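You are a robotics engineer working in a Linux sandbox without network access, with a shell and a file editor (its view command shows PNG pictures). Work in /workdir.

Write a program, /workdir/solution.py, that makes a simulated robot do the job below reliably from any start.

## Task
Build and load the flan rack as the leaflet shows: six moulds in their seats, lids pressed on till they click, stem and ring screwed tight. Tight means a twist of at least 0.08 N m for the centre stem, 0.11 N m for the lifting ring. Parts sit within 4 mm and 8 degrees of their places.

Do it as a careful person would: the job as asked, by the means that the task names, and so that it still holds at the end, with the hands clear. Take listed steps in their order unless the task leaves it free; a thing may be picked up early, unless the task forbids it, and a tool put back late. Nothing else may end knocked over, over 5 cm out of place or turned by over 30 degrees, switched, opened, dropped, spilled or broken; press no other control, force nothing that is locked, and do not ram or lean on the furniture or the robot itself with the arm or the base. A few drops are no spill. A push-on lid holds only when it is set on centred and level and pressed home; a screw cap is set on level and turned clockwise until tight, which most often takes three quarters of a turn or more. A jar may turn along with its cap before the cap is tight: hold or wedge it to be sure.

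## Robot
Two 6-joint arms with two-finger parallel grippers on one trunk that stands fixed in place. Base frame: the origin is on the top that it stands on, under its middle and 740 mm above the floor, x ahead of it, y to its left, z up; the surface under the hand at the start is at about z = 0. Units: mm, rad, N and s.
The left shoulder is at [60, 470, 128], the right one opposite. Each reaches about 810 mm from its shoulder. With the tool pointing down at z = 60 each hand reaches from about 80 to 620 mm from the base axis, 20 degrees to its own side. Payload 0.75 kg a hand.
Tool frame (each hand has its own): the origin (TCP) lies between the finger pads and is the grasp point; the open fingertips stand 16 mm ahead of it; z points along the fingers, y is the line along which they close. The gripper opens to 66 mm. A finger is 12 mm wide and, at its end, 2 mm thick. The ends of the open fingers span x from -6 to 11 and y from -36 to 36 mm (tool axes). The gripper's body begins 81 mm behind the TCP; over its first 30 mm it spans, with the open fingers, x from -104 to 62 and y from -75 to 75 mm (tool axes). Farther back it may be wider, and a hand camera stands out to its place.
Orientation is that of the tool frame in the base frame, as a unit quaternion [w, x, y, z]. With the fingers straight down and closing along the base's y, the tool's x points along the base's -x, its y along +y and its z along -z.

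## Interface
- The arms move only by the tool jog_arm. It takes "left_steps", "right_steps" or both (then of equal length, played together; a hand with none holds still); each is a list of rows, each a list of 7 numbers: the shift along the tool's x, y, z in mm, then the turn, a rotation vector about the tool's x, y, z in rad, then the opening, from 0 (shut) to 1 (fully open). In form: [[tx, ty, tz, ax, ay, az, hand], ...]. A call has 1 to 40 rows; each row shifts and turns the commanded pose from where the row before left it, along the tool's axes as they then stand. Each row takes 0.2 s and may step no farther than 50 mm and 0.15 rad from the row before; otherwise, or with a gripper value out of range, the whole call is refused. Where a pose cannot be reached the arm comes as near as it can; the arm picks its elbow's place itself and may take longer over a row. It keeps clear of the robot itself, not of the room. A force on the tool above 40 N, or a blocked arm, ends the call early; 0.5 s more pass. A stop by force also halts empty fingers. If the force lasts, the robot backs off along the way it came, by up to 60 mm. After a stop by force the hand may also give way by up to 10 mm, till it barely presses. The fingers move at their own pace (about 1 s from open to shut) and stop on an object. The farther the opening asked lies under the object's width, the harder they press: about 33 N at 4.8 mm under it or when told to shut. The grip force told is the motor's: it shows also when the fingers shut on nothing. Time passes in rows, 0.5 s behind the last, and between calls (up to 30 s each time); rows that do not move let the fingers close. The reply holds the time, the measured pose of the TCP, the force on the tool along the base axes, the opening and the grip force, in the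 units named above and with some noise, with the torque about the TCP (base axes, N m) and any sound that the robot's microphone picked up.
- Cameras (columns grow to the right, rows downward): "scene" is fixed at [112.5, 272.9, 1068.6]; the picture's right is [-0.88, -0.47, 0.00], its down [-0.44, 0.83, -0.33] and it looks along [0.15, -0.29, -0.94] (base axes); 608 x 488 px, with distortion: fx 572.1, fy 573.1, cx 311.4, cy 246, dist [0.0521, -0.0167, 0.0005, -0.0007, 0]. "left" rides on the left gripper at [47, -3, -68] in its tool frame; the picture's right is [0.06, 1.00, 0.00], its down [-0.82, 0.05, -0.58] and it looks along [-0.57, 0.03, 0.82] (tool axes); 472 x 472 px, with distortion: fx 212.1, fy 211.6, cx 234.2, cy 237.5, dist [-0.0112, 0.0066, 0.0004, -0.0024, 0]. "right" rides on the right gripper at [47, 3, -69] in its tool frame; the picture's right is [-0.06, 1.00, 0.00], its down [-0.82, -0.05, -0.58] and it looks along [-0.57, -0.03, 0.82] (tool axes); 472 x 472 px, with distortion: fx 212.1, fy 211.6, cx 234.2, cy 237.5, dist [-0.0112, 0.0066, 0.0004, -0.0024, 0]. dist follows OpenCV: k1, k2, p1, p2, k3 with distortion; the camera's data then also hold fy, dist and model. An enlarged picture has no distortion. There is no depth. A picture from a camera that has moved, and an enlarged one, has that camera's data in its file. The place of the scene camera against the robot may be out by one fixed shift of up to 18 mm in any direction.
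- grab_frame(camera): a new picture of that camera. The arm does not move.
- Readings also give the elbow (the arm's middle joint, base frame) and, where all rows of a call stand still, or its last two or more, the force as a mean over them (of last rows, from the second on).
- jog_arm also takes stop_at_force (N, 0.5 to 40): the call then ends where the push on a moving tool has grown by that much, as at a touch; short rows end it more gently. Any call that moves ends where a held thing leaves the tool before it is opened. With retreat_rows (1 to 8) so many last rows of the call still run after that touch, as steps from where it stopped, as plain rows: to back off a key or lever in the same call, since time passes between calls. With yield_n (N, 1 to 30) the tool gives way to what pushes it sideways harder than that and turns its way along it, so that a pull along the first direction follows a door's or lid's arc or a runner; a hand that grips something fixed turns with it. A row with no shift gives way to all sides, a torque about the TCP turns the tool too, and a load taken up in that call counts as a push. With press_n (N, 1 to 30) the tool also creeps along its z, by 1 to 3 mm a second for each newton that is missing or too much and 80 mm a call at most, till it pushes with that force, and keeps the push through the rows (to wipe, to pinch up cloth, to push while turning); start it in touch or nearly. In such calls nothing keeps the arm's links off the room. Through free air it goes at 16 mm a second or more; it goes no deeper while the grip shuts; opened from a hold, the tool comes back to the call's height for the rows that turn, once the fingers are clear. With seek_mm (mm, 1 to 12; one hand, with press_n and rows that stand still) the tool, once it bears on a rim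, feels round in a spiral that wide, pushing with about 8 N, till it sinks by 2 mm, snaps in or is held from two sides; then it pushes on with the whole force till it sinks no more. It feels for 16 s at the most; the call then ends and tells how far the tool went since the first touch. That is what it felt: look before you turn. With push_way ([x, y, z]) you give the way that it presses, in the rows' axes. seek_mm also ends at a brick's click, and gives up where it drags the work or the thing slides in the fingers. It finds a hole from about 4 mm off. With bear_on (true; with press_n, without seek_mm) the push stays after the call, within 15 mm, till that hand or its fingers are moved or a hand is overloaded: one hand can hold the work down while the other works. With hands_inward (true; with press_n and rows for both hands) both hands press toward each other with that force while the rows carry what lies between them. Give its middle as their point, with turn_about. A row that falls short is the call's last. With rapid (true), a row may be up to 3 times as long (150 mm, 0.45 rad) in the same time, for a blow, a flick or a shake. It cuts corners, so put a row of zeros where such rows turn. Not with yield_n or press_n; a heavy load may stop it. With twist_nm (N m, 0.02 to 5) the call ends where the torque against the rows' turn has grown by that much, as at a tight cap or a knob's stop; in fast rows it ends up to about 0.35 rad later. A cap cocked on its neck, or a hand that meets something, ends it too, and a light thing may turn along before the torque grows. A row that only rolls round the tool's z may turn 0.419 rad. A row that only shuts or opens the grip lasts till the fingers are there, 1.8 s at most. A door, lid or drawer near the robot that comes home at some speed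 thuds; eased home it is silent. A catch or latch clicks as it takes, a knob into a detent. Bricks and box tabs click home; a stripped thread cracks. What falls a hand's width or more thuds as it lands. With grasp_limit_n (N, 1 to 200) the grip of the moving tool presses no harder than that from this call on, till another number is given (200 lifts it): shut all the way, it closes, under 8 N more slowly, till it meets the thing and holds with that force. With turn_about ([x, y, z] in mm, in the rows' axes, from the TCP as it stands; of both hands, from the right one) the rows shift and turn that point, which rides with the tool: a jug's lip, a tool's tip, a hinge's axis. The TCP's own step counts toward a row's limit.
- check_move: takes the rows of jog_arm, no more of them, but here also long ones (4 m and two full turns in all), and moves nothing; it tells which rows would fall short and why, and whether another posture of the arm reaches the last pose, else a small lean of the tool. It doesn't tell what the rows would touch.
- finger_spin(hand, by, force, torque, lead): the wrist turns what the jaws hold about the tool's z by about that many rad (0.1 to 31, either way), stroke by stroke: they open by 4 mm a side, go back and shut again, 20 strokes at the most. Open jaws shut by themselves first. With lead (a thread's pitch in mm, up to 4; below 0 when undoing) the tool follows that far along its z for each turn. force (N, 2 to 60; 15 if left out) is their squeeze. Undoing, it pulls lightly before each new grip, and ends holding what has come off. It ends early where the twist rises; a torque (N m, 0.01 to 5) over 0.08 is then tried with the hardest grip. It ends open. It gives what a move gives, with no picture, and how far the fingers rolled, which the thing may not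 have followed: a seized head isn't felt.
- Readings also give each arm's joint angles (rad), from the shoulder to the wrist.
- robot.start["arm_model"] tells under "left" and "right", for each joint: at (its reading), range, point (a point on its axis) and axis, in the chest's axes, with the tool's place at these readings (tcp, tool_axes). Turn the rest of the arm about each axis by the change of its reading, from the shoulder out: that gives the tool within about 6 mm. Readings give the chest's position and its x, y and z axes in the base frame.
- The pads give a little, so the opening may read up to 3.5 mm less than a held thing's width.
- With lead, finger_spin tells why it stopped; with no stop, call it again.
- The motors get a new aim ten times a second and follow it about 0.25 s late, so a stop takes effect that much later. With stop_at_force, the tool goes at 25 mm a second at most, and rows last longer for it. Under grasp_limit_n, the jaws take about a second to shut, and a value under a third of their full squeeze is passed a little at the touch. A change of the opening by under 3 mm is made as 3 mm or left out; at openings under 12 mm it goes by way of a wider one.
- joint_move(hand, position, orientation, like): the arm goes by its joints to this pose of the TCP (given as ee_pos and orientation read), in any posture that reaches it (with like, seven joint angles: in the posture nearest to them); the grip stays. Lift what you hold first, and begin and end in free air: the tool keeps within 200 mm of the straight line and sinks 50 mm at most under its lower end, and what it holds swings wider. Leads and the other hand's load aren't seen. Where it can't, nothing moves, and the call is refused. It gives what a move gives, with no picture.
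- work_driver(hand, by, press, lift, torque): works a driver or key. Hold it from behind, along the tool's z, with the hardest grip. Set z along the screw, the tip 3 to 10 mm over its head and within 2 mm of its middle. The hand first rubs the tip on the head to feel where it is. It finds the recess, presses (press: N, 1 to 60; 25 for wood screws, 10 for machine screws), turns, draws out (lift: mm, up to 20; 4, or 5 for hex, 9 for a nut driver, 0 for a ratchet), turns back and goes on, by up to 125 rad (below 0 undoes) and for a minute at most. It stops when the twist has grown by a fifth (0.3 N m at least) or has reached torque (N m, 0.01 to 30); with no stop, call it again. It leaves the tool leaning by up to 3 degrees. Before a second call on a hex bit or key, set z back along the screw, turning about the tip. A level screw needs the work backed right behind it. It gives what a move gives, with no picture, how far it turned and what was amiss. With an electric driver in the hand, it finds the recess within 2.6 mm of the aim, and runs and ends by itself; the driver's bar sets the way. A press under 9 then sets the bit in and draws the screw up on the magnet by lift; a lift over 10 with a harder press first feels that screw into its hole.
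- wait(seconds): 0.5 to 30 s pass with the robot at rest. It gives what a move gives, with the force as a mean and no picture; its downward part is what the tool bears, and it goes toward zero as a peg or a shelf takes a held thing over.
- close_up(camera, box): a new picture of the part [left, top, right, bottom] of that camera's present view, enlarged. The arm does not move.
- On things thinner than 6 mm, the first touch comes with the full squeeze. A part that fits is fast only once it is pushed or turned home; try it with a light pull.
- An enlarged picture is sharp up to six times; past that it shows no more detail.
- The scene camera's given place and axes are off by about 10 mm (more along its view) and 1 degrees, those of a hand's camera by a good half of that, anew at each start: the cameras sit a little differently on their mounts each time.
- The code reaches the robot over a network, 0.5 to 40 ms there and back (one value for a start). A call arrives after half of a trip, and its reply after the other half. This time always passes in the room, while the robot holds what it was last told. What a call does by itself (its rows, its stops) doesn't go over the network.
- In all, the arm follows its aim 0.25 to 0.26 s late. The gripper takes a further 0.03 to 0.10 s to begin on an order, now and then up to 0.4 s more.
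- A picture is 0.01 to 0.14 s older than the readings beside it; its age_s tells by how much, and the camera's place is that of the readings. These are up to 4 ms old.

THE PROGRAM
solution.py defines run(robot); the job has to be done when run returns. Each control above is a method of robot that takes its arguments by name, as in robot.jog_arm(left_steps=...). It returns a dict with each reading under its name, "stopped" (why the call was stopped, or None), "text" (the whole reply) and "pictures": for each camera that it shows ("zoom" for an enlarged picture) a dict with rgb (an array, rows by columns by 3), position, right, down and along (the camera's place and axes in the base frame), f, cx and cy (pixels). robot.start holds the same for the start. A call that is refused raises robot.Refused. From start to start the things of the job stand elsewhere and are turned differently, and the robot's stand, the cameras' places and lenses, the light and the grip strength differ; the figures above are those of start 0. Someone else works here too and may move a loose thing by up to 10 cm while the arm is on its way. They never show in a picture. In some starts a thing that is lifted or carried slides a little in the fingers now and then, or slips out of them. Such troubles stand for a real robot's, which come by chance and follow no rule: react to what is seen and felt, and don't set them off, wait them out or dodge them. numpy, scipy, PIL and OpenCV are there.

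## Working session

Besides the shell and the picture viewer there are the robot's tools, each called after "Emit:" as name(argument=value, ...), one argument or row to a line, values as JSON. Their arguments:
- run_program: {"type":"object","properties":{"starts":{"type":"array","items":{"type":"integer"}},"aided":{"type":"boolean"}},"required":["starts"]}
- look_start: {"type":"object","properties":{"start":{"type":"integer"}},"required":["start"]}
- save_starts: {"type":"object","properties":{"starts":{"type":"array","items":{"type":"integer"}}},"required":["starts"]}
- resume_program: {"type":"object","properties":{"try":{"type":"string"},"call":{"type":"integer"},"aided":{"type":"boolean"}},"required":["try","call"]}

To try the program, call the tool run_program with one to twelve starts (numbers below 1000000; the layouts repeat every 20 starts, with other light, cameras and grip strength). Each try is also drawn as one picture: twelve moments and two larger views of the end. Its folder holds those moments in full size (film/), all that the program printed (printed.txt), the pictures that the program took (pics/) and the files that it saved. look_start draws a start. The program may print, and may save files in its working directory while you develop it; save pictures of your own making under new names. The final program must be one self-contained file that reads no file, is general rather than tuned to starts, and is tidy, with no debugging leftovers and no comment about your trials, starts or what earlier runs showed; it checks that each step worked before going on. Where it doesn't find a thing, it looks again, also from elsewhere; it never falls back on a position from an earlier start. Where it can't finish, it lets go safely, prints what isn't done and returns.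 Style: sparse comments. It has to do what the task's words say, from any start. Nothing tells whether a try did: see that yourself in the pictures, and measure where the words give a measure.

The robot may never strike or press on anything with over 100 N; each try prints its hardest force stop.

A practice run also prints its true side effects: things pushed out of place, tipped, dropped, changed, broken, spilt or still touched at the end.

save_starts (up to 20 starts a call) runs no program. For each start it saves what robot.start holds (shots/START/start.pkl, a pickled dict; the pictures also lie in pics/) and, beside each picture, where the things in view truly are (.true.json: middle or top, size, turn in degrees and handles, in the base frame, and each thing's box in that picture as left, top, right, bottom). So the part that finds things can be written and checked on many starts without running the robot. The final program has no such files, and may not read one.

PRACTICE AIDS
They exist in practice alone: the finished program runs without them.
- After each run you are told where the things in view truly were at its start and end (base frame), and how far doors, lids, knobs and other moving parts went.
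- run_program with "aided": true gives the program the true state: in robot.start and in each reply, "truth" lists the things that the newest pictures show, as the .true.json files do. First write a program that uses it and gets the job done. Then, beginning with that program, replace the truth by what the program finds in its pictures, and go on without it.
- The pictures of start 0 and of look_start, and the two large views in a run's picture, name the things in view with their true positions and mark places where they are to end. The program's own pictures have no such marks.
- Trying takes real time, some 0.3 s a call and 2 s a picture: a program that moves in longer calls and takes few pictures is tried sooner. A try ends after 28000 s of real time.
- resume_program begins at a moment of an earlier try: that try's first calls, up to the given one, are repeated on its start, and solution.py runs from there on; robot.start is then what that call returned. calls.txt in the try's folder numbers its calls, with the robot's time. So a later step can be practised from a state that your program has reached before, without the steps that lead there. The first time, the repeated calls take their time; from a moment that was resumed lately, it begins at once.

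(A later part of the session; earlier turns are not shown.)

```bash
cd /workdir; ls runs; for d in runs/00[3-9]*; do head -1 $d/printed.txt; tail -1 $d/printed.txt; done; cut -c1-220 runs/003*start2/printed.txt
```

```text
002_start2
003_start0
003_start2
003_start3
003_start5
/workdir/runs/003_start0 True 2 1798622873.8068147
1798622983.9473002
/workdir/runs/003_start2 True 2 1798622874.881732
1798622982.0416145
/workdir/runs/003_start3 True 2 1798622874.8679633
1798622982.3674698
/workdir/runs/003_start5 True 2 1798622871.254208
1798622989.2203908
/workdir/runs/003_start2 True 2 1798622874.881732
[296.5, -193.1, 283.1] [-0.007, -0.003, 1.0, -0.008] [0.864, 0.047, 0.0, 1.328, 0.002, 1.787, 0.859]
1.29 1.2 [0 0 0 0 0 0] [296.5, -193.6, 283.1] [-0.007, -0.002, 1.0, -0.009] [-1.5, -1.4, -0.5] [0.864, 0.047, 0.0, 1.328, -0.002, 1.787, 0.859] None []
0.75 2.0 [0 0 0 0 0 0] [296.5, -193.6, 283.2] [-0.007, -0.002, 1.0, -0.009] [-0.9, -1.9, -2.2] [0.864, 0.047, 0.0, 1.328, -0.002, 1.787, 0.859] None []
0.72 2.7 [0 0 0 0 0 0] [296.5, -193.6, 283.2] [-0.007, -0.002, 1.0, -0.009] [-1.3, -1.2, -1.2] [0.864, 0.047, 0.0, 1.328, -0.002, 1.789, 0.859] None []
t: 2.7
left_ee_pos: [343.7, 82.3, 215.9]
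left_orientation: [-0.005, 0.003, 1.0, 0.011]
left_ft_force: [1.4, -0.6, 0.0]
left_mean force: [1.11, -1.5, 0.63]
left_wrist_torque: [0.04, 0.07, -0.03]
left_opening: 66.0
left_gripper_force: 0.1
left_joint angles: [0.941, 0.468, 0.0, 0.946, -0.003, 1.751, 0.934]
left_elbow: [171.1, 317.9, 368.9]
right_ee_pos: [296.5, -193.6, 283.2]
right_orientation: [-0.007, -0.002, 1.0, -0.009]
right_ft_force: [-1.3, -1.2, -1.2]
right_mean force: [-0.77, -1.72, -1.6]
right_wrist_torque: [0.06, -0.04, 0.0]
right_opening: 66.0
right_gripper_force: 0.1
right_joint angles: [0.864, 0.047, 0.0, 1.328, -0.002, 1.789, 0.859]
right_elbow: [108.0, -414.1, 425.1]
right joints allow a turn about the tool's z of: [2.094, -3.84]
chest position: [-0.1, -0.0, 128.0]
chest axes: [[1.0, 0.0, 0.0], [0.0, 1.0, 0.0], [0.0, 0.0, 1.0]]
0.78 3.4 [2 0 0 0 0 0] [296.5, -193.6, 283.2] [-0.006, -0.002, 1.0, -0.009] [0.7, -1.0, -0.6] [0.864, 0.047, 0.0, 1.328, -0.002, 1.789, 0.86] None []
0.76 4.2 [2 0 0 0 0 0] [294.4, -192.9, 282.5] [-0.007, -0.002, 1.0, -0.01] [3.9, 3.7, 3.8] [0.869, 0.047, 0.0, 1.332, -0.002, 1.789, 0.864] None []
0.78 4.9 [2 0 0 0 0 0] [293.2, -191.7, 282.4] [-0.008, -0.002, 1.0, -0.011] [4.7, 4.4, 3.7] [0.874, 0.047, 0.0, 1.332, -0.002, 1.789, 0.869] None []
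0.83 5.6 [2 0 0 0 0 0] [291.5, -191.9, 281.4] [-0.009, -0.002, 1.0, -0.011] [4.0, 5.2, 3.2] [0.878, 0.045, 0.0, 1.339, -0.002, 1.787, 0.873] None []
1.17 6.3 [2 0 0 0 0 0] [289.5, -192.0, 280.9] [-0.009, -0.002, 1.0, -0.011] [4.7, 4.7, 4.1] [0.881, 0.04, 0.0, 1.346, -0.002, 1.784, 0.878] None []
0.74 7.0 [-2  0  0  0  0  0] [289.4, -192.0, 280.9] [-0.009, -0.002, 1.0, -0.011] [3.5, 3.5, 1.4] [0.881, 0.04, 0.0, 1.346, -0.002, 1.784, 0.878] None []
0.68 7.8 [-2  0  0  0  0  0] [289.4, -192.0, 280.9] [-0.008, -0.002, 1.0, -0.011] [0.8, 0.8, -0.5] [0.881, 0.04, 0.0, 1.346, -0.002, 1.784, 0.878] None []
0.74 8.5 [-2  0  0  0  0  0] [289.4, -192.0, 281.0] [-0.008, -0.003, 1.0, -0.011] [-0.8, -0.5, -1.2] [0.881, 0.04, 0.0, 1.346, -0.002, 1.785, 0.874] None []
0.79 9.2 [-2  0  0  0  0  0] [290.6, -192.7, 281.3] [-0.008, -0.004, 1.0, -0.012] [-1.8, -1.6, -2.3] [0.878, 0.04, 0.0, 1.346, -0.002, 1.785, 0.869] None []
0.79 10.0 [-2  0  0  0  0  0] [292.9, -192.8, 281.8] [-0.007, -0.004, 1.0, -0.01] [-5.0, -4.5, -4.4] [0.873, 0.042, 0.0, 1.34, -0.002, 1.785, 0.864] None []
0.77 10.7 [-2  0  0  0  0  0] [295.0, -193.2, 282.8] [-0.007, -0.004, 1.0, -0.01] [-4.2, -4.7, -4.9] [0.867, 0.047, 0.0, 1.332, -0.002, 1.789, 0.86] None []
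1.12 11.4 [-2  0  0  0  0  0] [297.2, -193.4, 282.5] [-0.007, -0.004, 1.0, -0.01] [-3.7, -4.8, -3.8] [0.862, 0.051, 0.0, 1.326, -0.002, 1.789, 0.855] None []
0.78 12.1 [-2  0  0  0  0  0] [299.7, -193.2, 282.8] [-0.007, -0.003, 1.0, -0.01] [-4.0, -5.5, -3.9] [0.859, 0.058, 0.0, 1.318, -0.002, 1.791, 0.852] None []
0.80 12.9 [-2  0  0  0  0  0] [301.1, -192.6, 282.7] [-0.007, -0.003, 1.0, -0.01] [-4.7, -4.1, -4.5] [0.855, 0.063, 0.0, 1.311, -0.002, 1.792, 0.848] None []
0.76 13.6 [-2  0  0  0  0  0] [302.6, -192.8, 282.0] [-0.008, -0.003, 1.0, -0.011] [-4.5, -4.3, -3.9] [0.852, 0.066, 0.0, 1.309, -0.002, 1.792, 0.845] None []
0.75 14.3 [2 0 0 0 0 0] [303.0, -192.7, 282.0] [-0.008, -0.003, 1.0, -0.011] [-1.2, -1.2, -2.4] [0.852, 0.068, 0.0, 1.307, -0.002, 1.792, 0.845] None []
0.73 15.1 [2 0 0 0 0 0] [303.0, -192.7, 282.0] [-0.008, -0.003, 1.0, -0.011] [1.7, 1.5, 0.8] [0.852, 0.068, 0.0, 1.307, -0.002, 1.792, 0.845] None []
0.72 15.8 [2 0 0 0 0 0] [302.5, -192.4, 282.0] [-0.008, -0.001, 1.0, -0.01] [3.3, 1.9, 1.6] [0.853, 0.068, 0.0, 1.307, -0.002, 1.792, 0.85] None []
1.36 16.5 [2 0 0 0 0 0] [301.6, -191.7, 281.5] [-0.008, -0.001, 1.0, -0.011] [4.2, 3.9, 4.4] [0.857, 0.068, 0.0, 1.309, -0.002, 1.792, 0.853] None []
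0.75 17.2 [2 0 0 0 0 0] [299.9, -191.8, 280.9] [-0.009, -0.001, 1.0, -0.011] [6.0, 5.0, 3.1] [0.86, 0.063, 0.0, 1.316, -0.002, 1.791, 0.857] None []
0.79 18.0 [0 2 0 0 0 0] [298.6, -191.4, 280.9] [-0.009, -0.002, 1.0, -0.011] [2.0, 2.1, 1.3] [0.864, 0.061, 0.0, 1.319, -0.002, 1.789, 0.859] None []
0.75 18.7 [0 2 0 0 0 0] [297.6, -190.5, 280.9] [-0.009, -0.002, 1.0, -0.011] [-1.0, -2.0, -2.8] [0.867, 0.061, 0.0, 1.319, -0.002, 1.789, 0.862] None []
0.75 19.4 [0 2 0 0 0 0] [296.3, -189.5, 281.2] [-0.008, -0.002, 1.0, -0.011] [-2.3, -4.8, -4.0] [0.873, 0.061, 0.0, 1.318, -0.002, 1.791, 0.866] None []
0.77 20.1 [0 2 0 0 0 0] [296.3, -188.3, 282.6] [-0.007, -0.002, 1.0, -0.011] [-3.9, -5.0, -4.4] [0.873, 0.063, 0.0, 1.311, -0.002, 1.792, 0.869] None []
0.74 20.9 [0 2 0 0 0 0] [296.6, -186.3, 282.4] [-0.007, -0.002, 1.0, -0.011] [-4.1, -5.2, -3.9] [0.876, 0.068, 0.0, 1.306, -0.002, 1.792, 0.873] None []
1.08 21.6 [ 0 -2  0  0  0  0] [296.5, -186.4, 282.5] [-0.007, -0.002, 1.0, -0.011] [-1.9, -4.0, -3.6] [0.876, 0.07, 0.0, 1.304, -0.002, 1.794, 0.873] None []
0.77 22.3 [ 0 -2  0  0  0  0] [296.8, -186.1, 282.5] [-0.007, -0.002, 1.0, -0.01] [2.4, 3.1, 1.9] [0.876, 0.07, 0.0, 1.304, -0.002, 1.792, 0.873] None []
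0.82 23.1 [ 0 -2  0  0  0  0] [296.8, -186.1, 282.4] [-0.007, -0.003, 1.0, -0.01] [2.9, 5.0, 2.5] [0.876, 0.07, 0.0, 1.304, -0.002, 1.792, 0.871] None []
0.78 23.8 [ 0 -2  0  0  0  0] [295.7, -187.4, 281.2] [-0.008, -0.004, 1.0, -0.011] [4.4, 5.7, 3.5] [0.876, 0.066, 0.0, 1.312, -0.002, 1.792, 0.869] None []
0.77 24.5 [ 0 -2  0  0  0  0] [295.3, -189.3, 281.0] [-0.008, -0.004, 1.0, -0.011] [3.8, 6.8, 3.1] [0.874, 0.059, 0.0, 1.321, -0.002, 1.791, 0.866] None []
0.81 25.2 [ 0 -2  0  0  0  0] [295.7, -191.5, 281.3] [-0.008, -0.004, 1.0, -0.011] [4.4, 5.7, 3.2] [0.869, 0.054, 0.0, 1.326, -0.002, 1.789, 0.862] None []
0.73 26.0 [ 0 -2  0  0  0  0] [296.2, -193.6, 281.5] [-0.008, -0.004, 1.0, -0.011] [3.6, 5.4, 3.8] [0.866, 0.051, 0.0, 1.332, -0.002, 1.789, 0.857] None []
1.10 26.7 [ 0 -2  0  0  0  0] [295.5, -195.9, 281.9] [-0.009, -0.004, 1.0, -0.011] [3.7, 5.3, 4.5] [0.862, 0.044, 0.0, 1.339, -0.002, 1.789, 0.853] None []
0.78 27.4 [ 0 -2  0  0  0  0] [295.9, -198.5, 281.3] [-0.008, -0.003, 1.0, -0.011] [4.1, 4.7, 2.7] [0.857, 0.037, 0.0, 1.349, -0.002, 1.785, 0.85] None []
0.79 28.1 [ 0 -2  0  0  0  0] [295.5, -199.0, 281.7] [-0.008, -0.003, 1.0, -0.011] [3.8, 5.7, 3.1] [0.857, 0.035, 0.0, 1.351, -0.002, 1.785, 0.85] None []
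0.76 28.9 [0 2 0 0 0 0] [295.7, -199.9, 281.2] [-0.009, -0.003, 1.0, -0.011] [0.3, 0.8, -0.7] [0.855, 0.033, 0.0, 1.354, -0.002, 1.784, 0.846] None []
0.77 29.6 [0 2 0 0 0 0] [295.6, -200.0, 281.3] [-0.009, -0.003, 1.0, -0.011] [-1.1, -1.6, -2.1] [0.855, 0.033, 0.0, 1.354, -0.002, 1.784, 0.846] None []
0.72 30.3 [0 2 0 0 0 0] [295.8, -199.7, 282.1] [-0.008, -0.002, 1.0, -0.011] [-2.8, -3.5, -4.0] [0.855, 0.033, 0.0, 1.351, -0.002, 1.785, 0.85] None []
0.71 31.1 [0 2 0 0 0 0] [295.3, -199.1, 282.9] [-0.007, -0.001, 1.0, -0.01] [-2.3, -4.2, -3.6] [0.857, 0.033, 0.0, 1.347, -0.002, 1.785, 0.853] None []
1.06 31.8 [0 2 0 0 0 0] [296.1, -196.4, 282.6] [-0.007, -0.001, 1.0, -0.01] [-2.3, -4.8, -3.8] [0.86, 0.04, 0.0, 1.339, -0.002, 1.787, 0.855] None []
0.76 32.5 [0 0 2 0 0 0] [296.1, -195.1, 282.8] [-0.005, -0.002, 1.0, -0.008] [0.6, -0.4, 1.7] [0.862, 0.042, 0.0, 1.339, -0.002, 1.782, 0.859] None []
0.73 33.2 [0 0 2 0 0 0] [296.8, -194.2, 281.3] [-0.004, -0.002, 1.0, -0.007] [2.5, 1.9, 2.2] [0.862, 0.042, 0.0, 1.342, -0.002, 1.775, 0.859] None []
0.73 34.0 [0 0 2 0 0 0] [297.1, -193.8, 280.2] [-0.004, -0.002, 1.0, -0.006] [1.3, 1.6, 3.1] [0.862, 0.042, 0.0, 1.346, -0.002, 1.768, 0.859] None []
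0.77 34.7 [0 0 2 0 0 0] [296.8, -194.1, 277.4] [-0.004, -0.002, 1.0, -0.007] [2.7, 2.4, 3.0] [0.862, 0.042, 0.0, 1.356, -0.002, 1.761, 0.859] None []
0.75 35.4 [0 0 2 0 0 0] [296.8, -193.8, 273.6] [-0.005, -0.002, 1.0, -0.009] [2.9, 2.7, 2.9] [0.862, 0.042, 0.0, 1.37, -0.002, 1.752, 0.859] None []
0.76 36.1 [ 0  0 -2  0  0  0] [296.3, -194.4, 273.4] [-0.007, -0.002, 1.0, -0.01] [-1.1, -2.5, -3.3] [0.862, 0.042, 0.0, 1.37, -0.002, 1.756, 0.859] None []
1.15 36.9 [ 0  0 -2  0  0  0] [295.6, -195.1, 274.6] [-0.008, -0.002, 1.0, -0.011] [-2.5, -4.0, -4.1] [0.862, 0.042, 0.0, 1.367, -0.002, 1.763, 0.859] None []
0.78 37.6 [ 0  0 -2  0  0  0] [295.8, -195.3, 277.8] [-0.007, -0.002, 1.0, -0.01] [-3.3, -3.3, -3.8] [0.864, 0.042, 0.0, 1.354, -0.002, 1.772, 0.859] None []
0.81 38.3 [ 0  0 -2  0  0  0] [295.5, -195.3, 280.3] [-0.007, -0.002, 1.0, -0.01] [-3.8, -3.5, -4.4] [0.864, 0.042, 0.0, 1.346, -0.002, 1.78, 0.859] None []
0.78 39.0 [ 0  0 -2  0  0  0] [295.3, -195.5, 282.4] [-0.007, -0.002, 1.0, -0.01] [-3.9, -4.4, -4.3] [0.864, 0.042, 0.0, 1.339, -0.002, 1.785, 0.859] None []
0.78 39.8 [ 0  0 -2  0  0  0] [295.4, -195.7, 284.1] [-0.007, -0.002, 1.0, -0.01] [-3.5, -4.9, -4.3] [0.864, 0.042, 0.0, 1.333, -0.002, 1.792, 0.859] None []
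0.75 40.5 [ 0  0 -2  0  0  0] [295.6, -195.0, 286.5] [-0.007, -0.002, 1.0, -0.01] [-3.5, -4.6, -3.9] [0.864, 0.045, 0.0, 1.319, -0.002, 1.801, 0.859] None []
0.79 41.2 [ 0  0 -2  0  0  0] [295.6, -195.2, 287.7] [-0.007, -0.002, 1.0, -0.01] [-2.3, -4.4, -3.9] [0.864, 0.045, 0.0, 1.314, -0.002, 1.805, 0.859] None []
1.17 42.0 [ 0  0 -2  0  0  0] [295.7, -195.2, 289.6] [-0.007, -0.002, 1.0, -0.01] [-4.5, -4.1, -3.8] [0.864, 0.047, 0.0, 1.307, -0.002, 1.812, 0.859] None []
0.68 42.7 [ 0  0 -2  0  0  0] [296.0, -194.4, 291.9] [-0.007, -0.002, 1.0, -0.01] [-4.2, -4.5, -4.0] [0.864, 0.052, 0.0, 1.293, -0.002, 1.82, 0.859] None []
0.71 43.4 [0 0 2 0 0 0] [296.5, -193.8, 292.4] [-0.005, -0.002, 1.0, -0.009] [-0.5, -2.2, 0.1] [0.864, 0.052, 0.0, 1.292, -0.002, 1.819, 0.859] None []
0.73 44.1 [0 0 2 0 0 0] [296.9, -193.3, 291.0] [-0.004, -0.002, 1.0, -0.007] [2.6, 2.3, 2.8] [0.864, 0.052, 0.0, 1.297, -0.002, 1.81, 0.859] None []
0.75 44.9 [0 0 2 0 0 0] [296.8, -192.3, 288.3] [-0.006, -0.003, 1.0, -0.006] [3.2, 2.6, 2.4] [0.864, 0.052, 0.0, 1.306, 0.002, 1.801, 0.859] None []
0.74 45.6 [0 0 2 0 0 0] [297.2, -192.1, 285.8] [-0.006, -0.003, 1.0, -0.007] [3.3, 3.1, 2.6] [0.864, 0.052, 0.0, 1.314, 0.002, 1.794, 0.859] None []
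0.73 46.3 [0 0 2 0 0 0] [297.2, -192.1, 282.9] [-0.007, -0.003, 1.0, -0.008] [3.5, 3.4, 3.7] [0.864, 0.052, 0.0, 1.323, 0.002, 1.787, 0.859] None []
1.18 47.0 [0.   0.   0.   0.02 0.   0.  ] [296.6, -195.9, 283.1] [-0.007, -0.002, 1.0, -0.018] [-2.8, -4.5, -3.5] [0.866, 0.052, 0.0, 1.325, -0.014, 1.803, 0.859] None []
0.76 47.8 [0.   0.   0.   0.02 0.   0.  ] [296.1, -195.7, 282.8] [-0.01, -0.001, 1.0, -0.027] [-3.0, -4.4, -4.1] [0.871, 0.065, 0.0, 1.311, -0.021, 1.82, 0.864] None []
0.76 48.5 [0.   0.   0.   0.02 0.   0.  ] [296.3, -195.7, 283.5] [-0.009, 0.0, 0.999, -0.037] [-2.1, -5.3, -5.2] [0.878, 0.073, 0.0, 1.297, -0.033, 1.838, 0.867] None []
0.76 49.2 [ 0.    0.    0.   -0.02  0.    0.  ] [297.0, -192.5, 283.3] [-0.007, -0.002, 1.0, -0.029] [1.6, 2.4, 2.5] [0.878, 0.073, 0.0, 1.297, -0.026, 1.824, 0.867] None []
0.77 50.0 [ 0.    0.    0.   -0.02  0.    0.  ] [296.9, -190.0, 281.0] [-0.008, -0.003, 1.0, -0.022] [3.8, 5.4, 3.6] [0.878, 0.072, 0.0, 1.306, -0.016, 1.808, 0.867] None []
0.82 50.7 [ 0.    0.    0.   -0.02  0.    0.  ] [296.4, -189.6, 280.9] [-0.006, -0.004, 1.0, -0.01] [4.4, 6.2, 3.5] [0.873, 0.059, 0.0, 1.323, -0.003, 1.785, 0.862] None []
0.83 51.4 [ 0.    0.    0.   -0.02  0.    0.  ] [296.5, -189.7, 280.9] [-0.01, -0.002, 1.0, -0.003] [2.7, 5.4, 3.1] [0.864, 0.054, 0.0, 1.33, 0.012, 1.777, 0.862] None []
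1.31 52.3 [ 0.    0.    0.   -0.02  0.    0.  ] [296.6, -190.0, 281.2] [-0.007, -0.003, 1.0, 0.01] [3.1, 5.7, 3.2] [0.857, 0.038, 0.0, 1.347, 0.024, 1.752, 0.853] None []
0.72 53.1 [ 0.    0.    0.   -0.02  0.    0.  ] [296.9, -190.5, 281.3] [-0.007, -0.003, 1.0, 0.019] [4.0, 5.3, 4.1] [0.848, 0.026, 0.0, 1.361, 0.038, 1.733, 0.846] None []
0.74 53.8 [0.   0.   0.   0.02 0.   0.  ] [295.0, -193.2, 281.1] [-0.011, -0.003, 1.0, 0.012] [-2.2, -2.2, -2.8] [0.848, 0.026, 0.0, 1.363, 0.033, 1.751, 0.846] None []
0.78 54.5 [0.   0.   0.   0.02 0.   0.  ] [297.0, -195.8, 282.6] [-0.009, -0.002, 1.0, 0.004] [-2.8, -5.6, -3.5] [0.848, 0.031, 0.0, 1.349, 0.017, 1.766, 0.846] None []
0.79 55.2 [0.   0.   0.   0.02 0.   0.  ] [296.4, -195.7, 282.5] [-0.007, -0.001, 1.0, -0.005] [-3.0, -5.3, -3.8] [0.857, 0.037, 0.0, 1.344, 0.005, 1.777, 0.857] None []
0.77 56.0 [0.   0.   0.   0.   0.02 0.  ] [294.7, -194.5, 282.9] [-0.016, -0.001, 1.0, -0.009] [-4.4, -4.7, -4.4] [0.859, 0.051, 0.0, 1.326, 0.012, 1.799, 0.857] None []
0.75 56.7 [0.   0.   0.   0.   0.02 0.  ] [294.0, -193.7, 282.9] [-0.027, -0.003, 1.0, -0.009] [-4.4, -3.7, -5.1] [0.852, 0.061, 0.0, 1.314, 0.03, 1.815, 0.853] None []
1.05 57.4 [0.   0.   0.   0.   0.02 0.  ] [293.5, -193.7, 282.5] [-0.037, -0.004, 0.999, -0.008] [-4.7, -4.0, -3.6] [0.845, 0.068, 0.0, 1.307, 0.047, 1.827, 0.846] None []
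0.79 58.1 [ 0.    0.    0.    0.   -0.02  0.  ] [296.9, -194.2, 282.2] [-0.03, -0.002, 1.0, -0.009] [-0.2, -0.4, 0.3] [0.843, 0.068, 0.0, 1.307, 0.033, 1.819, 0.846] None []
0.78 58.9 [ 0.    0.    0.    0.   -0.02  0.  ] [299.4, -193.9, 282.2] [-0.02, -0.001, 1.0, -0.011] [2.4, 2.5, 2.1] [0.848, 0.068, 0.0, 1.307, 0.017, 1.81, 0.85] None []
0.75 59.6 [ 0.    0.    0.    0.   -0.02  0.  ] [299.2, -192.2, 280.9] [-0.01, -0.002, 1.0, -0.01] [4.4, 5.3, 3.4] [0.859, 0.059, 0.0, 1.321, 0.002, 1.789, 0.855] None []
0.82 60.3 [ 0.    0.    0.    0.   -0.02  0.  ] [299.2, -192.1, 281.1] [0.001, -0.002, 1.0, -0.01] [4.6, 4.2, 3.9] [0.867, 0.051, 0.0, 1.332, -0.012, 1.773, 0.86] None []
0.79 61.0 [ 0.    0.    0.    0.   -0.02  0.  ] [299.3, -192.0, 282.2] [0.011, -0.002, 1.0, -0.009] [4.3, 5.5, 3.6] [0.874, 0.042, 0.0, 1.34, -0.028, 1.759, 0.866] None []
0.80 61.8 [ 0.    0.    0.    0.   -0.02  0.  ] [299.5, -192.3, 282.3] [0.022, 0.0, 1.0, -0.009] [5.3, 4.0, 2.7] [0.883, 0.031, 0.0, 1.353, -0.044, 1.744, 0.874] None []
1.05 62.5 [0.   0.   0.   0.   0.02 0.  ] [295.9, -191.8, 282.1] [0.013, -0.003, 1.0, -0.008] [1.6, 2.9, 0.9] [0.883, 0.031, 0.0, 1.353, -0.031, 1.752, 0.871] None []
0.72 63.2 [0.   0.   0.   0.   0.02 0.  ] [294.2, -193.8, 282.4] [0.003, -0.004, 1.0, -0.011] [-4.2, -4.2, -2.9] [0.878, 0.035, 0.0, 1.347, -0.017, 1.772, 0.864] None []
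0.96 64.2 [0.   0.   0.   0.   0.02 0.  ] [293.5, -194.1, 282.9] [-0.006, -0.004, 1.0, -0.011] [-4.0, -4.6, -4.0] [0.871, 0.042, 0.0, 1.337, -0.003, 1.787, 0.862] None []
0.80 64.9 [0.   0.   0.   0.   0.   0.02] [293.4, -193.6, 282.9] [-0.009, 0.0, 1.0, -0.009] [-2.2, -1.4, -1.0] [0.867, 0.042, 0.0, 1.335, 0.003, 1.787, 0.867] None []
0.78 65.6 [0.   0.   0.   0.   0.   0.02] [293.9, -193.6, 282.9] [-0.008, 0.012, 1.0, -0.009] [-2.2, -2.4, -2.3] [0.867, 0.042, 0.0, 1.335, 0.002, 1.787, 0.892] None []
0.76 66.3 [0.   0.   0.   0.   0.   0.02] [294.2, -193.7, 283.2] [-0.007, 0.022, 1.0, -0.01] [-3.8, -2.9, -2.2] [0.867, 0.042, 0.0, 1.335, 0.0, 1.787, 0.911] None []
0.94 67.3 [ 0.    0.    0.    0.    0.   -0.02] [293.8, -193.2, 283.0] [-0.008, 0.017, 1.0, -0.008] [-1.9, -0.4, -0.9] [0.867, 0.044, 0.0, 1.335, 0.003, 1.787, 0.902] None []
1.09 68.0 [ 0.    0.    0.    0.    0.   -0.02] [294.3, -193.4, 283.1] [-0.007, 0.01, 1.0, -0.009] [-2.9, -1.8, -2.7] [0.867, 0.044, 0.0, 1.335, 0.0, 1.785, 0.887] None []
0.89 68.8 [ 0.    0.    0.    0.    0.   -0.02] [294.2, -193.9, 283.2] [-0.008, 0.001, 1.0, -0.01] [-2.0, -1.9, -2.1] [0.867, 0.044, 0.0, 1.335, 0.0, 1.789, 0.869] None []
0.78 69.5 [ 0.    0.    0.    0.    0.   -0.02] [293.8, -193.6, 283.0] [-0.009, -0.01, 1.0, -0.01] [-3.3, -3.6, -4.2] [0.867, 0.044, 0.0, 1.333, 0.002, 1.789, 0.848] None []
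0.73 70.3 [ 0.    0.    0.    0.    0.   -0.02] [294.4, -193.5, 283.1] [-0.008, -0.022, 1.0, -0.009] [-2.8, -3.4, -2.6] [0.867, 0.044, 0.0, 1.333, 0.0, 1.787, 0.824] None []
0.75 71.0 [ 0.    0.    0.    0.    0.   -0.02] [294.7, -193.1, 282.6] [-0.007, -0.03, 0.999, -0.008] [0.1, -0.1, -0.4] [0.867, 0.045, 0.0, 1.333, 0.0, 1.785, 0.808] None []
0.77 71.7 [0.   0.   0.   0.   0.   0.02] [294.1, -193.3, 282.7] [-0.008, -0.028, 1.0, -0.008] [-0.8, -0.8, -1.8] [0.867, 0.045, 0.0, 1.333, 0.003, 1.787, 0.812] None []
0.79 72.5 [0.   0.   0.   0.   0.   0.02] [294.8, -193.0, 282.8] [-0.007, -0.017, 1.0, -0.008] [-2.2, -2.9, -3.0] [0.867, 0.045, 0.0, 1.333, 0.0, 1.785, 0.834] None []
1.06 73.2 [0.   0.   0.   0.   0.   0.02] [294.9, -193.5, 282.8] [-0.007, -0.006, 1.0, -0.01] [-1.4, -1.9, -2.8] [0.867, 0.045, 0.0, 1.333, -0.002, 1.787, 0.855] None []
1.42 74.5 [80  0  0  0  0  0] [219.4, -193.7, 284.5] [-0.006, -0.001, 1.0, -0.009] [2.3, 4.4, 4.0] [1.047, -0.103, 0.0, 1.501, 0.002, 1.766, 1.044] None []
0.75 75.2 [0 0 0 0 0 0] [219.1, -194.0, 284.5] [-0.006, -0.001, 1.0, -0.009] [3.3, 4.2, 2.7] [1.047, -0.105, 0.0, 1.503, 0.002, 1.766, 1.045] None []
1.40 76.6 [-80   0   0   0   0   0] [293.0, -194.5, 281.5] [-0.009, -0.002, 1.0, -0.009] [-4.1, -3.4, -3.6] [0.867, 0.038, 0.0, 1.344, 0.003, 1.784, 0.864] None []
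0.72 77.3 [0 0 0 0 0 0] [293.4, -194.2, 281.5] [-0.009, -0.002, 1.0, -0.009] [-3.7, -4.6, -4.5] [0.867, 0.04, 0.0, 1.342, 0.003, 1.784, 0.864] None []
1.36 78.6 [ 0 80  0  0  0  0] [295.9, -116.3, 281.3] [-0.008, -0.001, 1.0, -0.01] [-4.2, -7.6, -4.5] [0.981, 0.284, 0.0, 1.009, 0.003, 1.873, 0.979] None []
1.03 79.3 [0 0 0 0 0 0] [296.2, -115.8, 281.7] [-0.008, 0.0, 1.0, -0.01] [-3.8, -6.4, -4.8] [0.981, 0.288, 0.0, 1.004, 0.003, 1.874, 0.981] None []
1.39 80.7 [  0 -80   0   0   0   0] [295.9, -188.9, 281.5] [-0.01, -0.001, 1.0, -0.009] [3.7, 5.6, 3.6] [0.871, 0.061, 0.0, 1.318, 0.003, 1.791, 0.869] None []
0.76 81.4 [0 0 0 0 0 0] [295.7, -189.2, 281.2] [-0.01, -0.001, 1.0, -0.009] [3.8, 5.4, 3.4] [0.871, 0.061, 0.0, 1.319, 0.003, 1.791, 0.867] None []
1.46 82.7 [ 0  0 80  0  0  0] [294.5, -191.4, 201.7] [-0.01, -0.003, 1.0, -0.01] [2.3, 4.6, 1.3] [0.869, 0.037, 0.0, 1.616, 0.003, 1.517, 0.864] None []
0.75 83.5 [0 0 0 0 0 0] [294.3, -191.6, 200.7] [-0.01, -0.003, 1.0, -0.01] [3.9, 4.3, 1.9] [0.869, 0.037, 0.0, 1.618, 0.003, 1.515, 0.864] None []
1.45 84.8 [  0   0 -80   0   0   0] [293.5, -193.3, 281.2] [-0.009, -0.003, 1.0, -0.008] [-3.9, -4.4, -4.5] [0.869, 0.042, 0.0, 1.342, 0.003, 1.78, 0.864] None []
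1.11 85.5 [0 0 0 0 0 0] [293.5, -193.4, 281.7] [-0.009, -0.003, 1.0, -0.009] [-4.9, -4.5, -4.6] [0.867, 0.042, 0.0, 1.34, 0.003, 1.782, 0.864] None []
pic 0.7825095653533936
pic 0.6458592414855957 (472, 472, 3) 3.13 times; it has an f, cx and cy of its own
wait 9.804585218429565 t: 96.1
left_ee_pos: [343.1, 81.8, 215.8]
left_orientation: [-0.008, 0.003, 1.0, 0.009]
left_ft_force: [-0.4, -0.3, -0.1]
left_mean force: [-0.03, 0.08, -0.07]
left_wrist_torque: [0.01, -0.04, 0.0]
left_opening: 66.0
left_gripper_force: 0.1
left_joint angles: [0.941, 0.468, 0.0, 0.946, 0.002, 1.751, 0.934]
left_elbow: [171.1, 317.9, 368.9]
right_ee_pos: [294.1, -193.0, 282.4]
right_orientation: [-0.008, -0.002, 1.0, -0.008]
right_ft_force: [-1.8, -3.3, -2.2]
right_mean force: [-3.12, -3.32, -3.12]
right_wrist_torque: [0.03, -0.05, 0.0]
right_opening: 66.0
right_gripper_force: 0.0
right_joint angles: [0.867, 0.044, 0.0, 1.335, 0.003, 1.784, 0.864]
right_elbow: [107.1, -415.1, 424.9]
chest position: [-0.1, -0.0, 128.0]
chest axes: [[1.0, 0.0, 0.0], [0.0, 1.0, 0.0], [0.0, 0.0, 1.0]]
{'stopped': None, 'text': 'right hand would fall short: row 1 (row 1: joint 5 at its end (1 is at the shoulder); short by 236.0 mm and 0.0 rad; no clear posture reaches the last pose from here)', 'right hand would fall s
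1798622982.0416145
```

```bash
cd /workdir; cat > kin0.py <<'E'
import numpy as np, pickle
from scipy.spatial.transform import Rotation as Ro
def Rv(v): return Ro.from_rotvec(v).as_matrix()
def Rq(q): return Ro.from_quat([q[1],q[2],q[3],q[0]]).as_matrix()
J=[0,1,3,4,5,6]
class K:
    def __init__(s,m,chest):
        s.at=np.array(m['at'])[J]; s.pt=np.array(m['point'])[J]+chest; s.ax=np.array(m['axis'])[J]; s.ax/=np.linalg.norm(s.ax,axis=1)[:,None]
        s.p=np.array(m['tcp'])+chest; s.R=Ro.from_matrix(np.array(m['tool_axes']).T).as_matrix()
    def fk(s,q):
        R=np.eye(3);t=np.zeros(3);Jm=[]
        for i in range(6):
            a=R@s.ax[i];p=R@s.pt[i]+t;Jm.append((a,p))
            D=Rv(a*(q[i]-s.at[i]));R=D@R;t=D@(t-p)+p
        p=R@s.p+t
        return p,R@s.R,np.array([np.r_[np.cross(a,p-c),a] for a,c in Jm]).T
    def ik(s,p,R,q):
        q=np.array(q,float)
        for i in range(20):
            a,B,Jm=s.fk(q);e=np.r_[p-a,Ro.from_matrix(R@B.T).as_rotvec()]
            q+=np.linalg.solve(Jm,e)
            if abs(e).max()<1e-6:break
        return q
E
cat > tmp/a1.py <<'E'
import sys; sys.path.insert(0,'/workdir')
from kin0 import *
np.set_printoptions(precision=1,suppress=True,linewidth=200)
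am,st,log=pickle.load(open(sys.argv[1]+'/log.pkl','rb'))
k=K(am['right'],np.array([0,0,128.]))
p=np.array(st['right_ee_pos']);R=Rq(st['right_orientation'])
qp=None;E=[]
for n,(rows,kw,r) in enumerate(log):
    for row in rows:
        p=p+R@row[:3];R=R@Rv(row[3:6])
    qr=np.array(r['right_joint angles'])[J]
    a,B,_=k.fk(qr);E.append(a-r['right_ee_pos'])
    qc=k.ik(p,R,qr);qm=k.ik(np.array(r['right_ee_pos']),Rq(r['right_orientation']),qr)
    if qp is not None and (n<45 or n>98): print(n,'dcmd',(qc-qp)*1e3,'cmd-read',(qc-qr)*1e3,'ikread-read',(qm-qr)*1e3)
    qp=qc
print(np.mean(E,0),np.std(E,0))
E
python3 tmp/a1.py runs/003_start3 | cut -c1-150; for i in 0 2 5; do python3 tmp/a1.py runs/003_start$i | tail -13| cut -c1-110| sed -n '1~2p'; done
```

```text
1 dcmd [ 0.  0.  0.  0. -0.  0.] cmd-read [ 0.6 -0.8  0.2  0.3 -1.1 -1.1] ikread-read [-0.1 -1.1  0.7  1.5  0.4 -1.8]
2 dcmd [0. 0. 0. 0. 0. 0.] cmd-read [ 0.6 -0.8  0.2  0.3 -1.1 -1.1] ikread-read [-0.1 -1.1  0.7  1.5  0.4 -1.8]
3 dcmd [ 2.9 -5.6  7.4  0.1 -1.8  2.9] cmd-read [ 3.6 -6.4  7.6  0.4 -2.9  1.8] ikread-read [-0.1 -1.1  0.7  1.5  0.4 -1.8]
4 dcmd [ 3.  -5.6  7.3  0.1 -1.8  3. ] cmd-read [  6.5 -12.   12.9   0.4  -4.6   4.8] ikread-read [-0.2 -0.4 -0.6  1.   1.7  0.1]
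5 dcmd [ 3.  -5.6  7.3  0.1 -1.7  3. ] cmd-read [  5.5 -13.6   9.2   0.5  -6.4   5.7] ikread-read [-1.2  0.3 -0.7  0.2 -0.3 -0.9]
6 dcmd [ 3.  -5.5  7.2  0.1 -1.7  3. ] cmd-read [  6.5 -16.1  13.4   0.5  -6.    4.7] ikread-read [ 0.4  0.1 -0.1  0.4  1.3 -1.3]
7 dcmd [ 3.  -5.5  7.1  0.1 -1.6  3. ] cmd-read [  6.5 -14.6   8.6   0.6  -4.7   4.8] ikread-read [ 0.  -0.6 -0.3  0.4  0.1 -1.7]
8 dcmd [-3.   5.5 -7.1 -0.1  1.6 -3. ] cmd-read [ 1.5 -7.1  1.4  0.5 -5.   1.7] ikread-read [-0.2  1.1 -0.1 -1.1 -0.5  2. ]
9 dcmd [-3.   5.5 -7.2 -0.1  1.7 -3. ] cmd-read [-1.5 -1.6 -5.8  0.5 -3.4 -1.3] ikread-read [ 0.2  0.2  0.7 -1.1 -0.4  2.4]
10 dcmd [-3.   5.6 -7.3 -0.1  1.7 -3. ] cmd-read [ -4.5   4.  -13.1   0.4  -1.6  -4.2] ikread-read [-0.4  0.9 -0.8 -1.1  0.4  1.8]
11 dcmd [-3.   5.6 -7.3 -0.1  1.8 -3. ] cmd-read [ -2.4   7.6 -10.4   0.4  -0.9  -5.2] ikread-read [-0.2 -0.  -1.1  1.2  1.8 -0.9]
12 dcmd [-2.9  5.6 -7.4 -0.1  1.8 -2.9] cmd-read [-5.4  6.2 -6.8  0.3 -3.1 -8.1] ikread-read [-0.7  0.3 -0.8  1.2  1.2 -1.4]
13 dcmd [-2.9  5.6 -7.5 -0.1  1.8 -2.9] cmd-read [-4.3  4.8 -6.3  0.2 -3.3 -8. ] ikread-read [-0.3 -0.5 -1.1  1.1  1.3 -2. ]
14 dcmd [-2.9  5.7 -7.5 -0.1  1.9 -2.9] cmd-read [-4.1  5.5 -9.8  0.2 -2.4 -6.9] ikread-read [ 0.8 -0.7 -1.  -0.6  0.5  0. ]
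15 dcmd [-2.9  5.7 -7.6 -0.1  1.9 -2.9] cmd-read [-3.   6.2 -7.4  0.1 -0.5 -6.8] ikread-read [ 1.1  0.9 -0.5 -0.2  0.7 -0.7]
16 dcmd [-2.8  5.7 -7.7 -0.1  2.  -2.8] cmd-read [-3.8  6.9 -8.1  0.1 -0.5 -5.6] ikread-read [ 0.8 -0.4  1.1 -0.3  0.4  1.1]
17 dcmd [-2.8  5.7 -7.7 -0.1  2.  -2.8] cmd-read [ -3.7   6.6 -10.8  -0.   -0.5  -7.4] ikread-read [ 0.1 -0.3 -1.2  0.8  1.2 -1.6]
18 dcmd [ 2.8 -5.7  7.7  0.1 -2.   2.8] cmd-read [-0.8  0.9 -3.1  0.1 -2.5 -2.6] ikread-read [-0.3  0.1 -1.4  0.8  1.  -0.1]
19 dcmd [ 2.8 -5.7  7.7  0.1 -2.   2.8] cmd-read [ 2.  -4.8  4.6  0.1 -2.5  0.2] ikread-read [-0.   1.3 -3.  -0.4  1.8  0.2]
20 dcmd [ 2.9 -5.7  7.6  0.1 -1.9  2.9] cmd-read [  4.9 -10.5   7.2   0.2  -2.4   3.1] ikread-read [ 0.5 -0.4 -0.4 -0.8  0.6  0.7]
21 dcmd [ 2.9 -5.7  7.5  0.1 -1.9  2.9] cmd-read [  4.7 -14.2   7.7   0.2  -4.3   4. ] ikread-read [-0.1 -0.7 -0.5 -0.1  0.5 -0.9]
22 dcmd [ 2.9 -5.6  7.5  0.1 -1.8  2.9] cmd-read [  5.6 -12.8   7.2   0.3  -3.1   5.9] ikread-read [ 1.   0.9 -0.8  0.   1.2  1.2]
23 dcmd [ 4.   4.1 -5.4  0.1  1.3  4. ] cmd-read [ 4.7 -8.7  1.8  0.4 -1.8  3.9] ikread-read [ 1.7 -0.1  1.2  0.2  0.2  0.9]
24 dcmd [ 4.   4.1 -5.5  0.1  1.4  4. ] cmd-read [ 4.6 -4.6 -3.7  0.5 -0.4  4.9] ikread-read [ 0.2 -0.9  1.3 -0.9 -0.7  0.5]
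25 dcmd [ 4.   4.2 -5.5  0.1  1.4  4. ] cmd-read [ 3.6 -0.4 -6.2  0.5 -1.   3.8] ikread-read [ 0.6 -0.  -0.6 -0.7  1.3  0.8]
26 dcmd [ 3.9  4.2 -5.6  0.1  1.4  3.9] cmd-read [ 5.5  3.7 -9.8  0.6 -0.6  3.8] ikread-read [ 1.4 -1.3  0.4 -0.3 -0.3 -0.3]
27 dcmd [ 3.9  4.2 -5.7  0.1  1.4  3.9] cmd-read [ 6.5  6.  -6.5  0.7 -3.2  5.7] ikread-read [ 0.3  0.1 -1.2  0.2  0.2 -0.4]
28 dcmd [-3.9 -4.2  5.7 -0.1 -1.4 -3.9] cmd-read [ 2.5  1.7  0.2  0.6 -4.6  1.8] ikread-read [ 0.2  0.4 -0.9  0.2  0.6 -0.6]
29 dcmd [-3.9 -4.2  5.6 -0.1 -1.4 -3.9] cmd-read [-1.4 -2.4  5.8  0.5 -6.  -2.2] ikread-read [ 0.4  0.6 -1.2  0.2  0.7 -0.4]
30 dcmd [-4.  -4.2  5.5 -0.1 -1.4 -4. ] cmd-read [-2.4 -6.6  8.3  0.5 -3.4 -6.1] ikread-read [ 0.   0.5 -0.7  0.2  1.3  0.3]
31 dcmd [-4.  -4.1  5.5 -0.1 -1.4 -4. ] cmd-read [ -2.3 -10.7   8.8   0.4  -3.8  -6.1] ikread-read [ 1.1 -0.5  0.3 -0.3  0.1  1.4]
32 dcmd [-4.  -4.1  5.4 -0.1 -1.3 -4. ] cmd-read [ -3.4 -14.8   8.2   0.3  -3.1  -7.1] ikread-read [ 0.5 -0.4 -0.4 -0.9 -0.5 -1.3]
33 dcmd [-4.  -4.1  5.4 -0.1 -1.3 -4. ] cmd-read [ -3.4 -12.9   6.6   0.2  -4.4  -7.1] ikread-read [ 0.5  0.9 -1.1  0.2 -0.6 -1.3]
34 dcmd [-4.1 -4.   5.3 -0.1 -1.3 -4.1] cmd-read [ -4.4 -11.9   4.9   0.1  -3.7  -8.2] ikread-read [ 0.5 -0.1  0.4  0.1 -1.  -1.3]
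35 dcmd [-4.1 -4.   5.3 -0.1 -1.3 -4.1] cmd-read [ -4.5 -12.9   7.1   0.   -2.9  -6.3] ikread-read [ 0.5  0.   0.3 -0.   1.   0.7]
36 dcmd [-4.1 -4.   5.2 -0.1 -1.2 -4.1] cmd-read [ -5.6 -14.9   8.3  -0.   -4.1  -7.4] ikread-read [-0.9 -1.5  0.3 -0.1  0.5 -0.6]
37 dcmd [-4.1 -3.9  5.1 -0.1 -1.2 -4.1] cmd-read [ -4.8 -11.8   3.5  -0.1  -2.3  -7.5] ikread-read [ 0.2  0.8 -0.7 -0.3 -0.8 -0.6]
38 dcmd [ 4.1  3.9 -5.1  0.1  1.2  4.1] cmd-read [-0.6 -7.9 -1.7 -0.  -1.1 -3.4] ikread-read [ 0.1  0.3 -0.  -0.3 -0.9 -0.6]
39 dcmd [ 4.1  4.  -5.2  0.1  1.2  4.1] cmd-read [ 3.5 -3.9 -6.9  0.   0.1  0.7] ikread-read [ 0.1  0.3 -0.  -0.3 -0.9 -0.6]
40 dcmd [ 4.1  4.  -5.3  0.1  1.3  4.1] cmd-read [ 7.6  0.1 -9.1  0.1 -0.7  4.8] ikread-read [ 0.7  0.8 -0.8 -0.3  0.2 -0. ]
41 dcmd [ 4.1  4.  -5.3  0.1  1.3  4.1] cmd-read [ 4.6  4.1 -8.4  0.2 -0.4  4.9] ikread-read [-1.3  0.7 -0.7  1.9  1.3 -3. ]
42 dcmd [ 4.   4.1 -5.4  0.1  1.3  4. ] cmd-read [  7.6   6.2 -10.8   0.3   0.9   5.9] ikread-read [ 1.1  0.4 -1.   0.9  1.3 -0.6]
43 dcmd [-0.  -0.1  6.8 -0.  -6.7 -0. ] cmd-read [ 5.6  6.1 -2.   0.3 -2.8  5.9] ikread-read [0.2 0.2 0.9 0.2 0.2 0.4]
44 dcmd [-0.  -0.1  6.8 -0.  -6.7 -0. ] cmd-read [ 5.6  5.   4.8  0.3 -2.5  5.9] ikread-read [-0.2  1.   1.1  1.1 -0.4  0.1]
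99 dcmd [ 138.2 -206.3  251.7    2.8  -45.7  138.1] cmd-read [ 5.8 -9.1  8.9  5.1 -3.8  8. ] ikread-read [ 1.1  1.7 -1.8 -0.8  1.7  1.5]
100 dcmd [ 0. -0.  0.  0. -0.  0.] cmd-read [ 5.8 -8.1  4.9  5.1 -3.8  8. ] ikread-read [ 0.9  1.2 -1.7  0.6  0.5  1.2]
101 dcmd [-138.2  206.3 -251.7   -2.8   45.7 -138.1] cmd-read [ -3.4  10.2 -13.8   2.3   1.9  -7.1] ikread-read [-0.7  1.7 -1.7  0.4  2.3 -0.5]
102 dcmd [ 0.  0. -0.  0.  0.  0.] cmd-read [ -3.4   8.2 -10.8   2.3   1.9  -7.1] ikread-read [-0.3  1.8 -0.3  0.3  1.7 -2.1]
103 dcmd [ 143.1  190.1 -268.9    3.    78.6  143.3] cmd-read [ 1.7  4.2 -5.7  5.3 -4.5  6.2] ikread-read [-0.2 -0.9 -1.  -0.6  1.5  1.8]
104 dcmd [ 0.  0. -0. -0.  0.  0.] cmd-read [ 1.7  4.2 -1.7  5.3 -6.5  4.2] ikread-read [-0.7 -0.6  1.8  0.9 -1.   1.4]
105 dcmd [-143.1 -190.1  268.9   -3.   -78.6 -143.3] cmd-read [ -3.4 -12.8   1.2   2.3   1.9  -8.1] ikread-read [ 0.7 -1.2  0.7 -0.4  0.4 -0.1]
106 dcmd [-0.  0.  0. -0. -0. -0.] cmd-read [ -3.4 -10.8   0.2   2.3   1.9  -8.1] ikread-read [ 0.5 -0.7  2.7 -0.4 -1.2 -0.2]
107 dcmd [  -0.    28.8  230.5    0.  -259.2   -0.1] cmd-read [-5.4  8.9 10.7  2.3 -9.3 -7.2] ikread-read [-0.9 -0.3 -0.3 -0.4  0.5 -0.1]
108 dcmd [ 0.  0. -0.  0.  0.  0.] cmd-read [-5.4  8.9  8.7  2.3 -7.3 -7.2] ikread-read [-0.9 -0.4 -0.5 -0.4  0.8 -0.1]
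109 dcmd [   0.   -28.8 -230.5   -0.   259.2    0.1] cmd-read [ -3.4 -12.8  -6.8   2.3  -1.1  -5.1] ikread-read [-1.  -0.3  0.4  0.6  0.3 -0.7]
110 dcmd [ 0.  0. -0. -0.  0.  0.] cmd-read [ -3.4 -10.8  -5.8   2.3  -3.1  -5.1] ikread-read [-1.2  1.  -0.3  0.6  0.8 -1. ]
[ 0.  -0.1 -0. ] [0.2 0.3 0.3]
99 dcmd [ 162.6 -192.7  214.1    3.3  -21.9  162.7] cmd-read [ 2.9 -9.2  6.3  2.6  0.6  1.2] ikread-read [ 0.5
101 dcmd [-162.6  192.7 -214.1   -3.3   21.9 -162.7] cmd-read [ -7.7   7.6 -11.8   1.3   2.5  -7.4] ikread-rea
103 dcmd [ 147.5  194.1 -254.2    3.    59.6  147.9] cmd-read [ 1.8  5.7 -6.   4.3 -1.9  2.5] ikread-read [-0.
105 dcmd [-147.5 -194.1  254.2   -3.   -59.6 -147.9] cmd-read [ -5.7 -12.4  10.2   1.3  -4.5  -5.4] ikread-rea
107 dcmd [   0.2   17.7  246.5    0.  -264.2   -0.2] cmd-read [-4.5  4.3 10.6  1.3 -4.7 -5.6] ikread-read [ 0.
109 dcmd [  -0.2  -17.7 -246.5   -0.   264.2    0.2] cmd-read [ -4.7 -12.4 -11.8   1.3   4.5  -5.4] ikread-rea
[-0.1 -0.1 -0. ] [0.2 0.2 0.3]
99 dcmd [ 189.1 -158.7  182.     4.1  -23.8  189.9] cmd-read [ 5.8 -7.   8.5  2.9 -2.8  2.9] ikread-read [-0.5
101 dcmd [-189.1  158.7 -182.    -4.1   23.8 -189.9] cmd-read [ -3.4  10.7 -16.5  -2.2   3.   -6.9] ikread-rea
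103 dcmd [ 121.4  245.5 -333.4    2.8   87.7  122.3] cmd-read [  4.   10.2 -14.9   0.6   1.7   0.4] ikread-rea
105 dcmd [-121.4 -245.5  333.4   -2.8  -87.7 -122.3] cmd-read [ -7.4 -12.3   9.5  -2.2  -4.  -11.9] ikread-rea
107 dcmd [   0.   -21.6  294.6   -0.  -273.    -0.2] cmd-read [-5.3 -9.9  6.2 -2.2 -3.  -7.1] ikread-read [ 0.
109 dcmd [  -0.    21.6 -294.6    0.   273.     0.2] cmd-read [ -5.4   6.7 -14.5  -2.2   7.   -6.9] ikread-rea
[ 0.1 -0.   0. ] [0.3 0.2 0.3]
99 dcmd [ 173.5 -155.2  192.7    3.3  -37.9  173.4] cmd-read [ 4.3 -8.2  0.9  2.1  4.3  6.4] ikread-read [ 0.5
101 dcmd [-173.5  155.2 -192.7   -3.3   37.9 -173.4] cmd-read [ -5.2  15.  -16.8  -1.1   4.3  -6.9] ikread-rea
103 dcmd [ 110.5  240.9 -345.8    2.1  104.7  110.9] cmd-read [  4.4  12.9 -17.6   1.    4.    7. ] ikread-rea
105 dcmd [-110.5 -240.9  345.8   -2.1 -104.7 -110.9] cmd-read [ -5.2 -12.    4.2  -1.1   2.3  -6.9] ikread-rea
107 dcmd [   0.1   29.   230.2    0.  -259.2   -0.2] cmd-read [-5.1  9.  12.4 -1.1 -5.9 -3.1] ikread-read [-0.
109 dcmd [  -0.1  -29.  -230.2   -0.   259.2    0.2] cmd-read [ -5.2 -17.   -4.8  -1.1   4.3  -2.9] ikread-rea
[ 0.1 -0.1 -0.1] [0.3 0.3 0.3]
```

```bash
cd /workdir; cat > lib0.py <<'E'
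import numpy as np, pickle, time
from kin0 import *
R0=np.diag([-1.,1,-1])
def down(yaw=0,lean=0,side=0):
    return Rv([0,0,np.radians(yaw)])@Rv([0,-np.radians(lean),0])@Rv([np.radians(side),0,0])@R0
class Rig:
    def __init__(s,robot):
        s.r=robot;s.last=robot.start;s.log=[];s.pics=[]
        s.p={h:np.array(robot.start[h+'_ee_pos'],float) for h in('left','right')}
        s.R={h:Rq(robot.start[h+'_orientation']) for h in('left','right')}
        s.g={h:1. for h in s.p}
    def rows(s,h,p,R,g,n):
        p0,R0_=s.p[h],s.R[h];w=Ro.from_matrix(R0_.T@R).as_rotvec();out=[]
        for i in range(n):
            out.append([*map(float,(R0_@Rv(w*i/n)).T@(p-p0)/n),*map(float,w/n),g])
        s.p[h],s.R[h],s.g[h]=np.array(p,float),R,g
        return out
    def go(s,still=1,**T):
        n=1
        for h,t in T.items():
            n=max(n,int(np.ceil(np.linalg.norm(t[0]-s.p[h])/40)),int(np.ceil(Ro.from_matrix(s.R[h].T@t[1]).magnitude()/.14)))
        a={}
        for h,t in T.items():
            g=t[2] if len(t)>2 else s.g[h]
            a[h+'_steps']=s.rows(h,np.array(t[0],float),t[1],g,n)+[[0]*6+[g]]*still
        return s.call('jog_arm',**a)
    def call(s,name,**a):
        r=getattr(s.r,name)(**a)
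        if 'left_ee_pos' in r: s.last=r
        s.log.append((name,a,{k:v for k,v in r.items() if k not in('pictures',)}))
        if r['stopped']: print('stopped',r['stopped'])
        return r
    def pic(s,cam,box=None,tag=''):
        r=s.r.close_up(camera=cam,box=box) if box else s.r.grab_frame(camera=cam)
        p=dict(r['pictures']['zoom' if box else cam]);p.update(cam=cam,tag=tag,read={k:v for k,v in s.last.items() if k not in('pictures','text','arm_model')},cmd=(dict(s.p),dict(s.R)))
        s.pics.append(p);return p
    def save(s):
        pickle.dump(dict(start=s.r.start,log=s.log,pics=s.pics),open('log.pkl','wb'))
E
cat > solution.py <<'E'
import sys; sys.path.insert(0,'/workdir')
from lib0 import *
def run(robot):
    G=Rig(robot)
    T=robot.start['truth']
    c=np.array([t for t in T if t['name']=='footed flan rack'][0]['centre'],float);c[2]=0
    park={'left':(np.array([250,360,240.]),down(0)),'right':(np.array([250,-360,240.]),down(0))}
    rng=np.random.default_rng(1)
    G.go(**park)
    G.pic('scene')
    try:
      for h,sg in(('left',1),('right',-1)):
        sh=np.array([60,470*sg,128.])
        d=c-sh;az=np.degrees(np.arctan2(d[1],d[0]));u=d*[1,1,0]/np.hypot(*d[:2])
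        back=max(0,np.hypot(*d[:2])-510)
        def view(off,yaw,lean,side,tag):
            R=down(az*.5+yaw,lean,side)
            p=c-u*back+off
            G.go(**{h:(p,R)},still=2)
            G.pic(h,tag=tag)
        view(np.array([0,0,170.]),0,0,0,'cal')
        for i in range(18):
            view(np.r_[rng.uniform(-30,30,2),rng.uniform(130,190)]-u*rng.uniform(0,50),rng.uniform(-50,50),rng.uniform(-15,15),rng.uniform(-12,12),'cal')
        o=np.array([0,0,130.])
        view(o,0,0,0,'small')
        G.pic(h,[80,0,380,300],'z')
        for ax in range(3):
            for sgn in (1,1,-1,-1,-1,1):
                o[ax]+=5*sgn; view(o,0,0,0,'small')
        G.go(**{h:(G.p[h]+[0,0,60],G.R[h],0)},still=5);G.pic(h,tag='shut');G.pic(h,[175,165,295,285],'shutz')
        G.go(**{h:(G.p[h],G.R[h],.3)},still=5);G.pic(h,tag='part');G.pic(h,[175,165,295,285],'partz')
        G.go(**{h:(G.p[h],G.R[h],1)},still=5)
        G.go(**{h:park[h]})
    finally:
        G.save()
E
```

```text
(no output)
```

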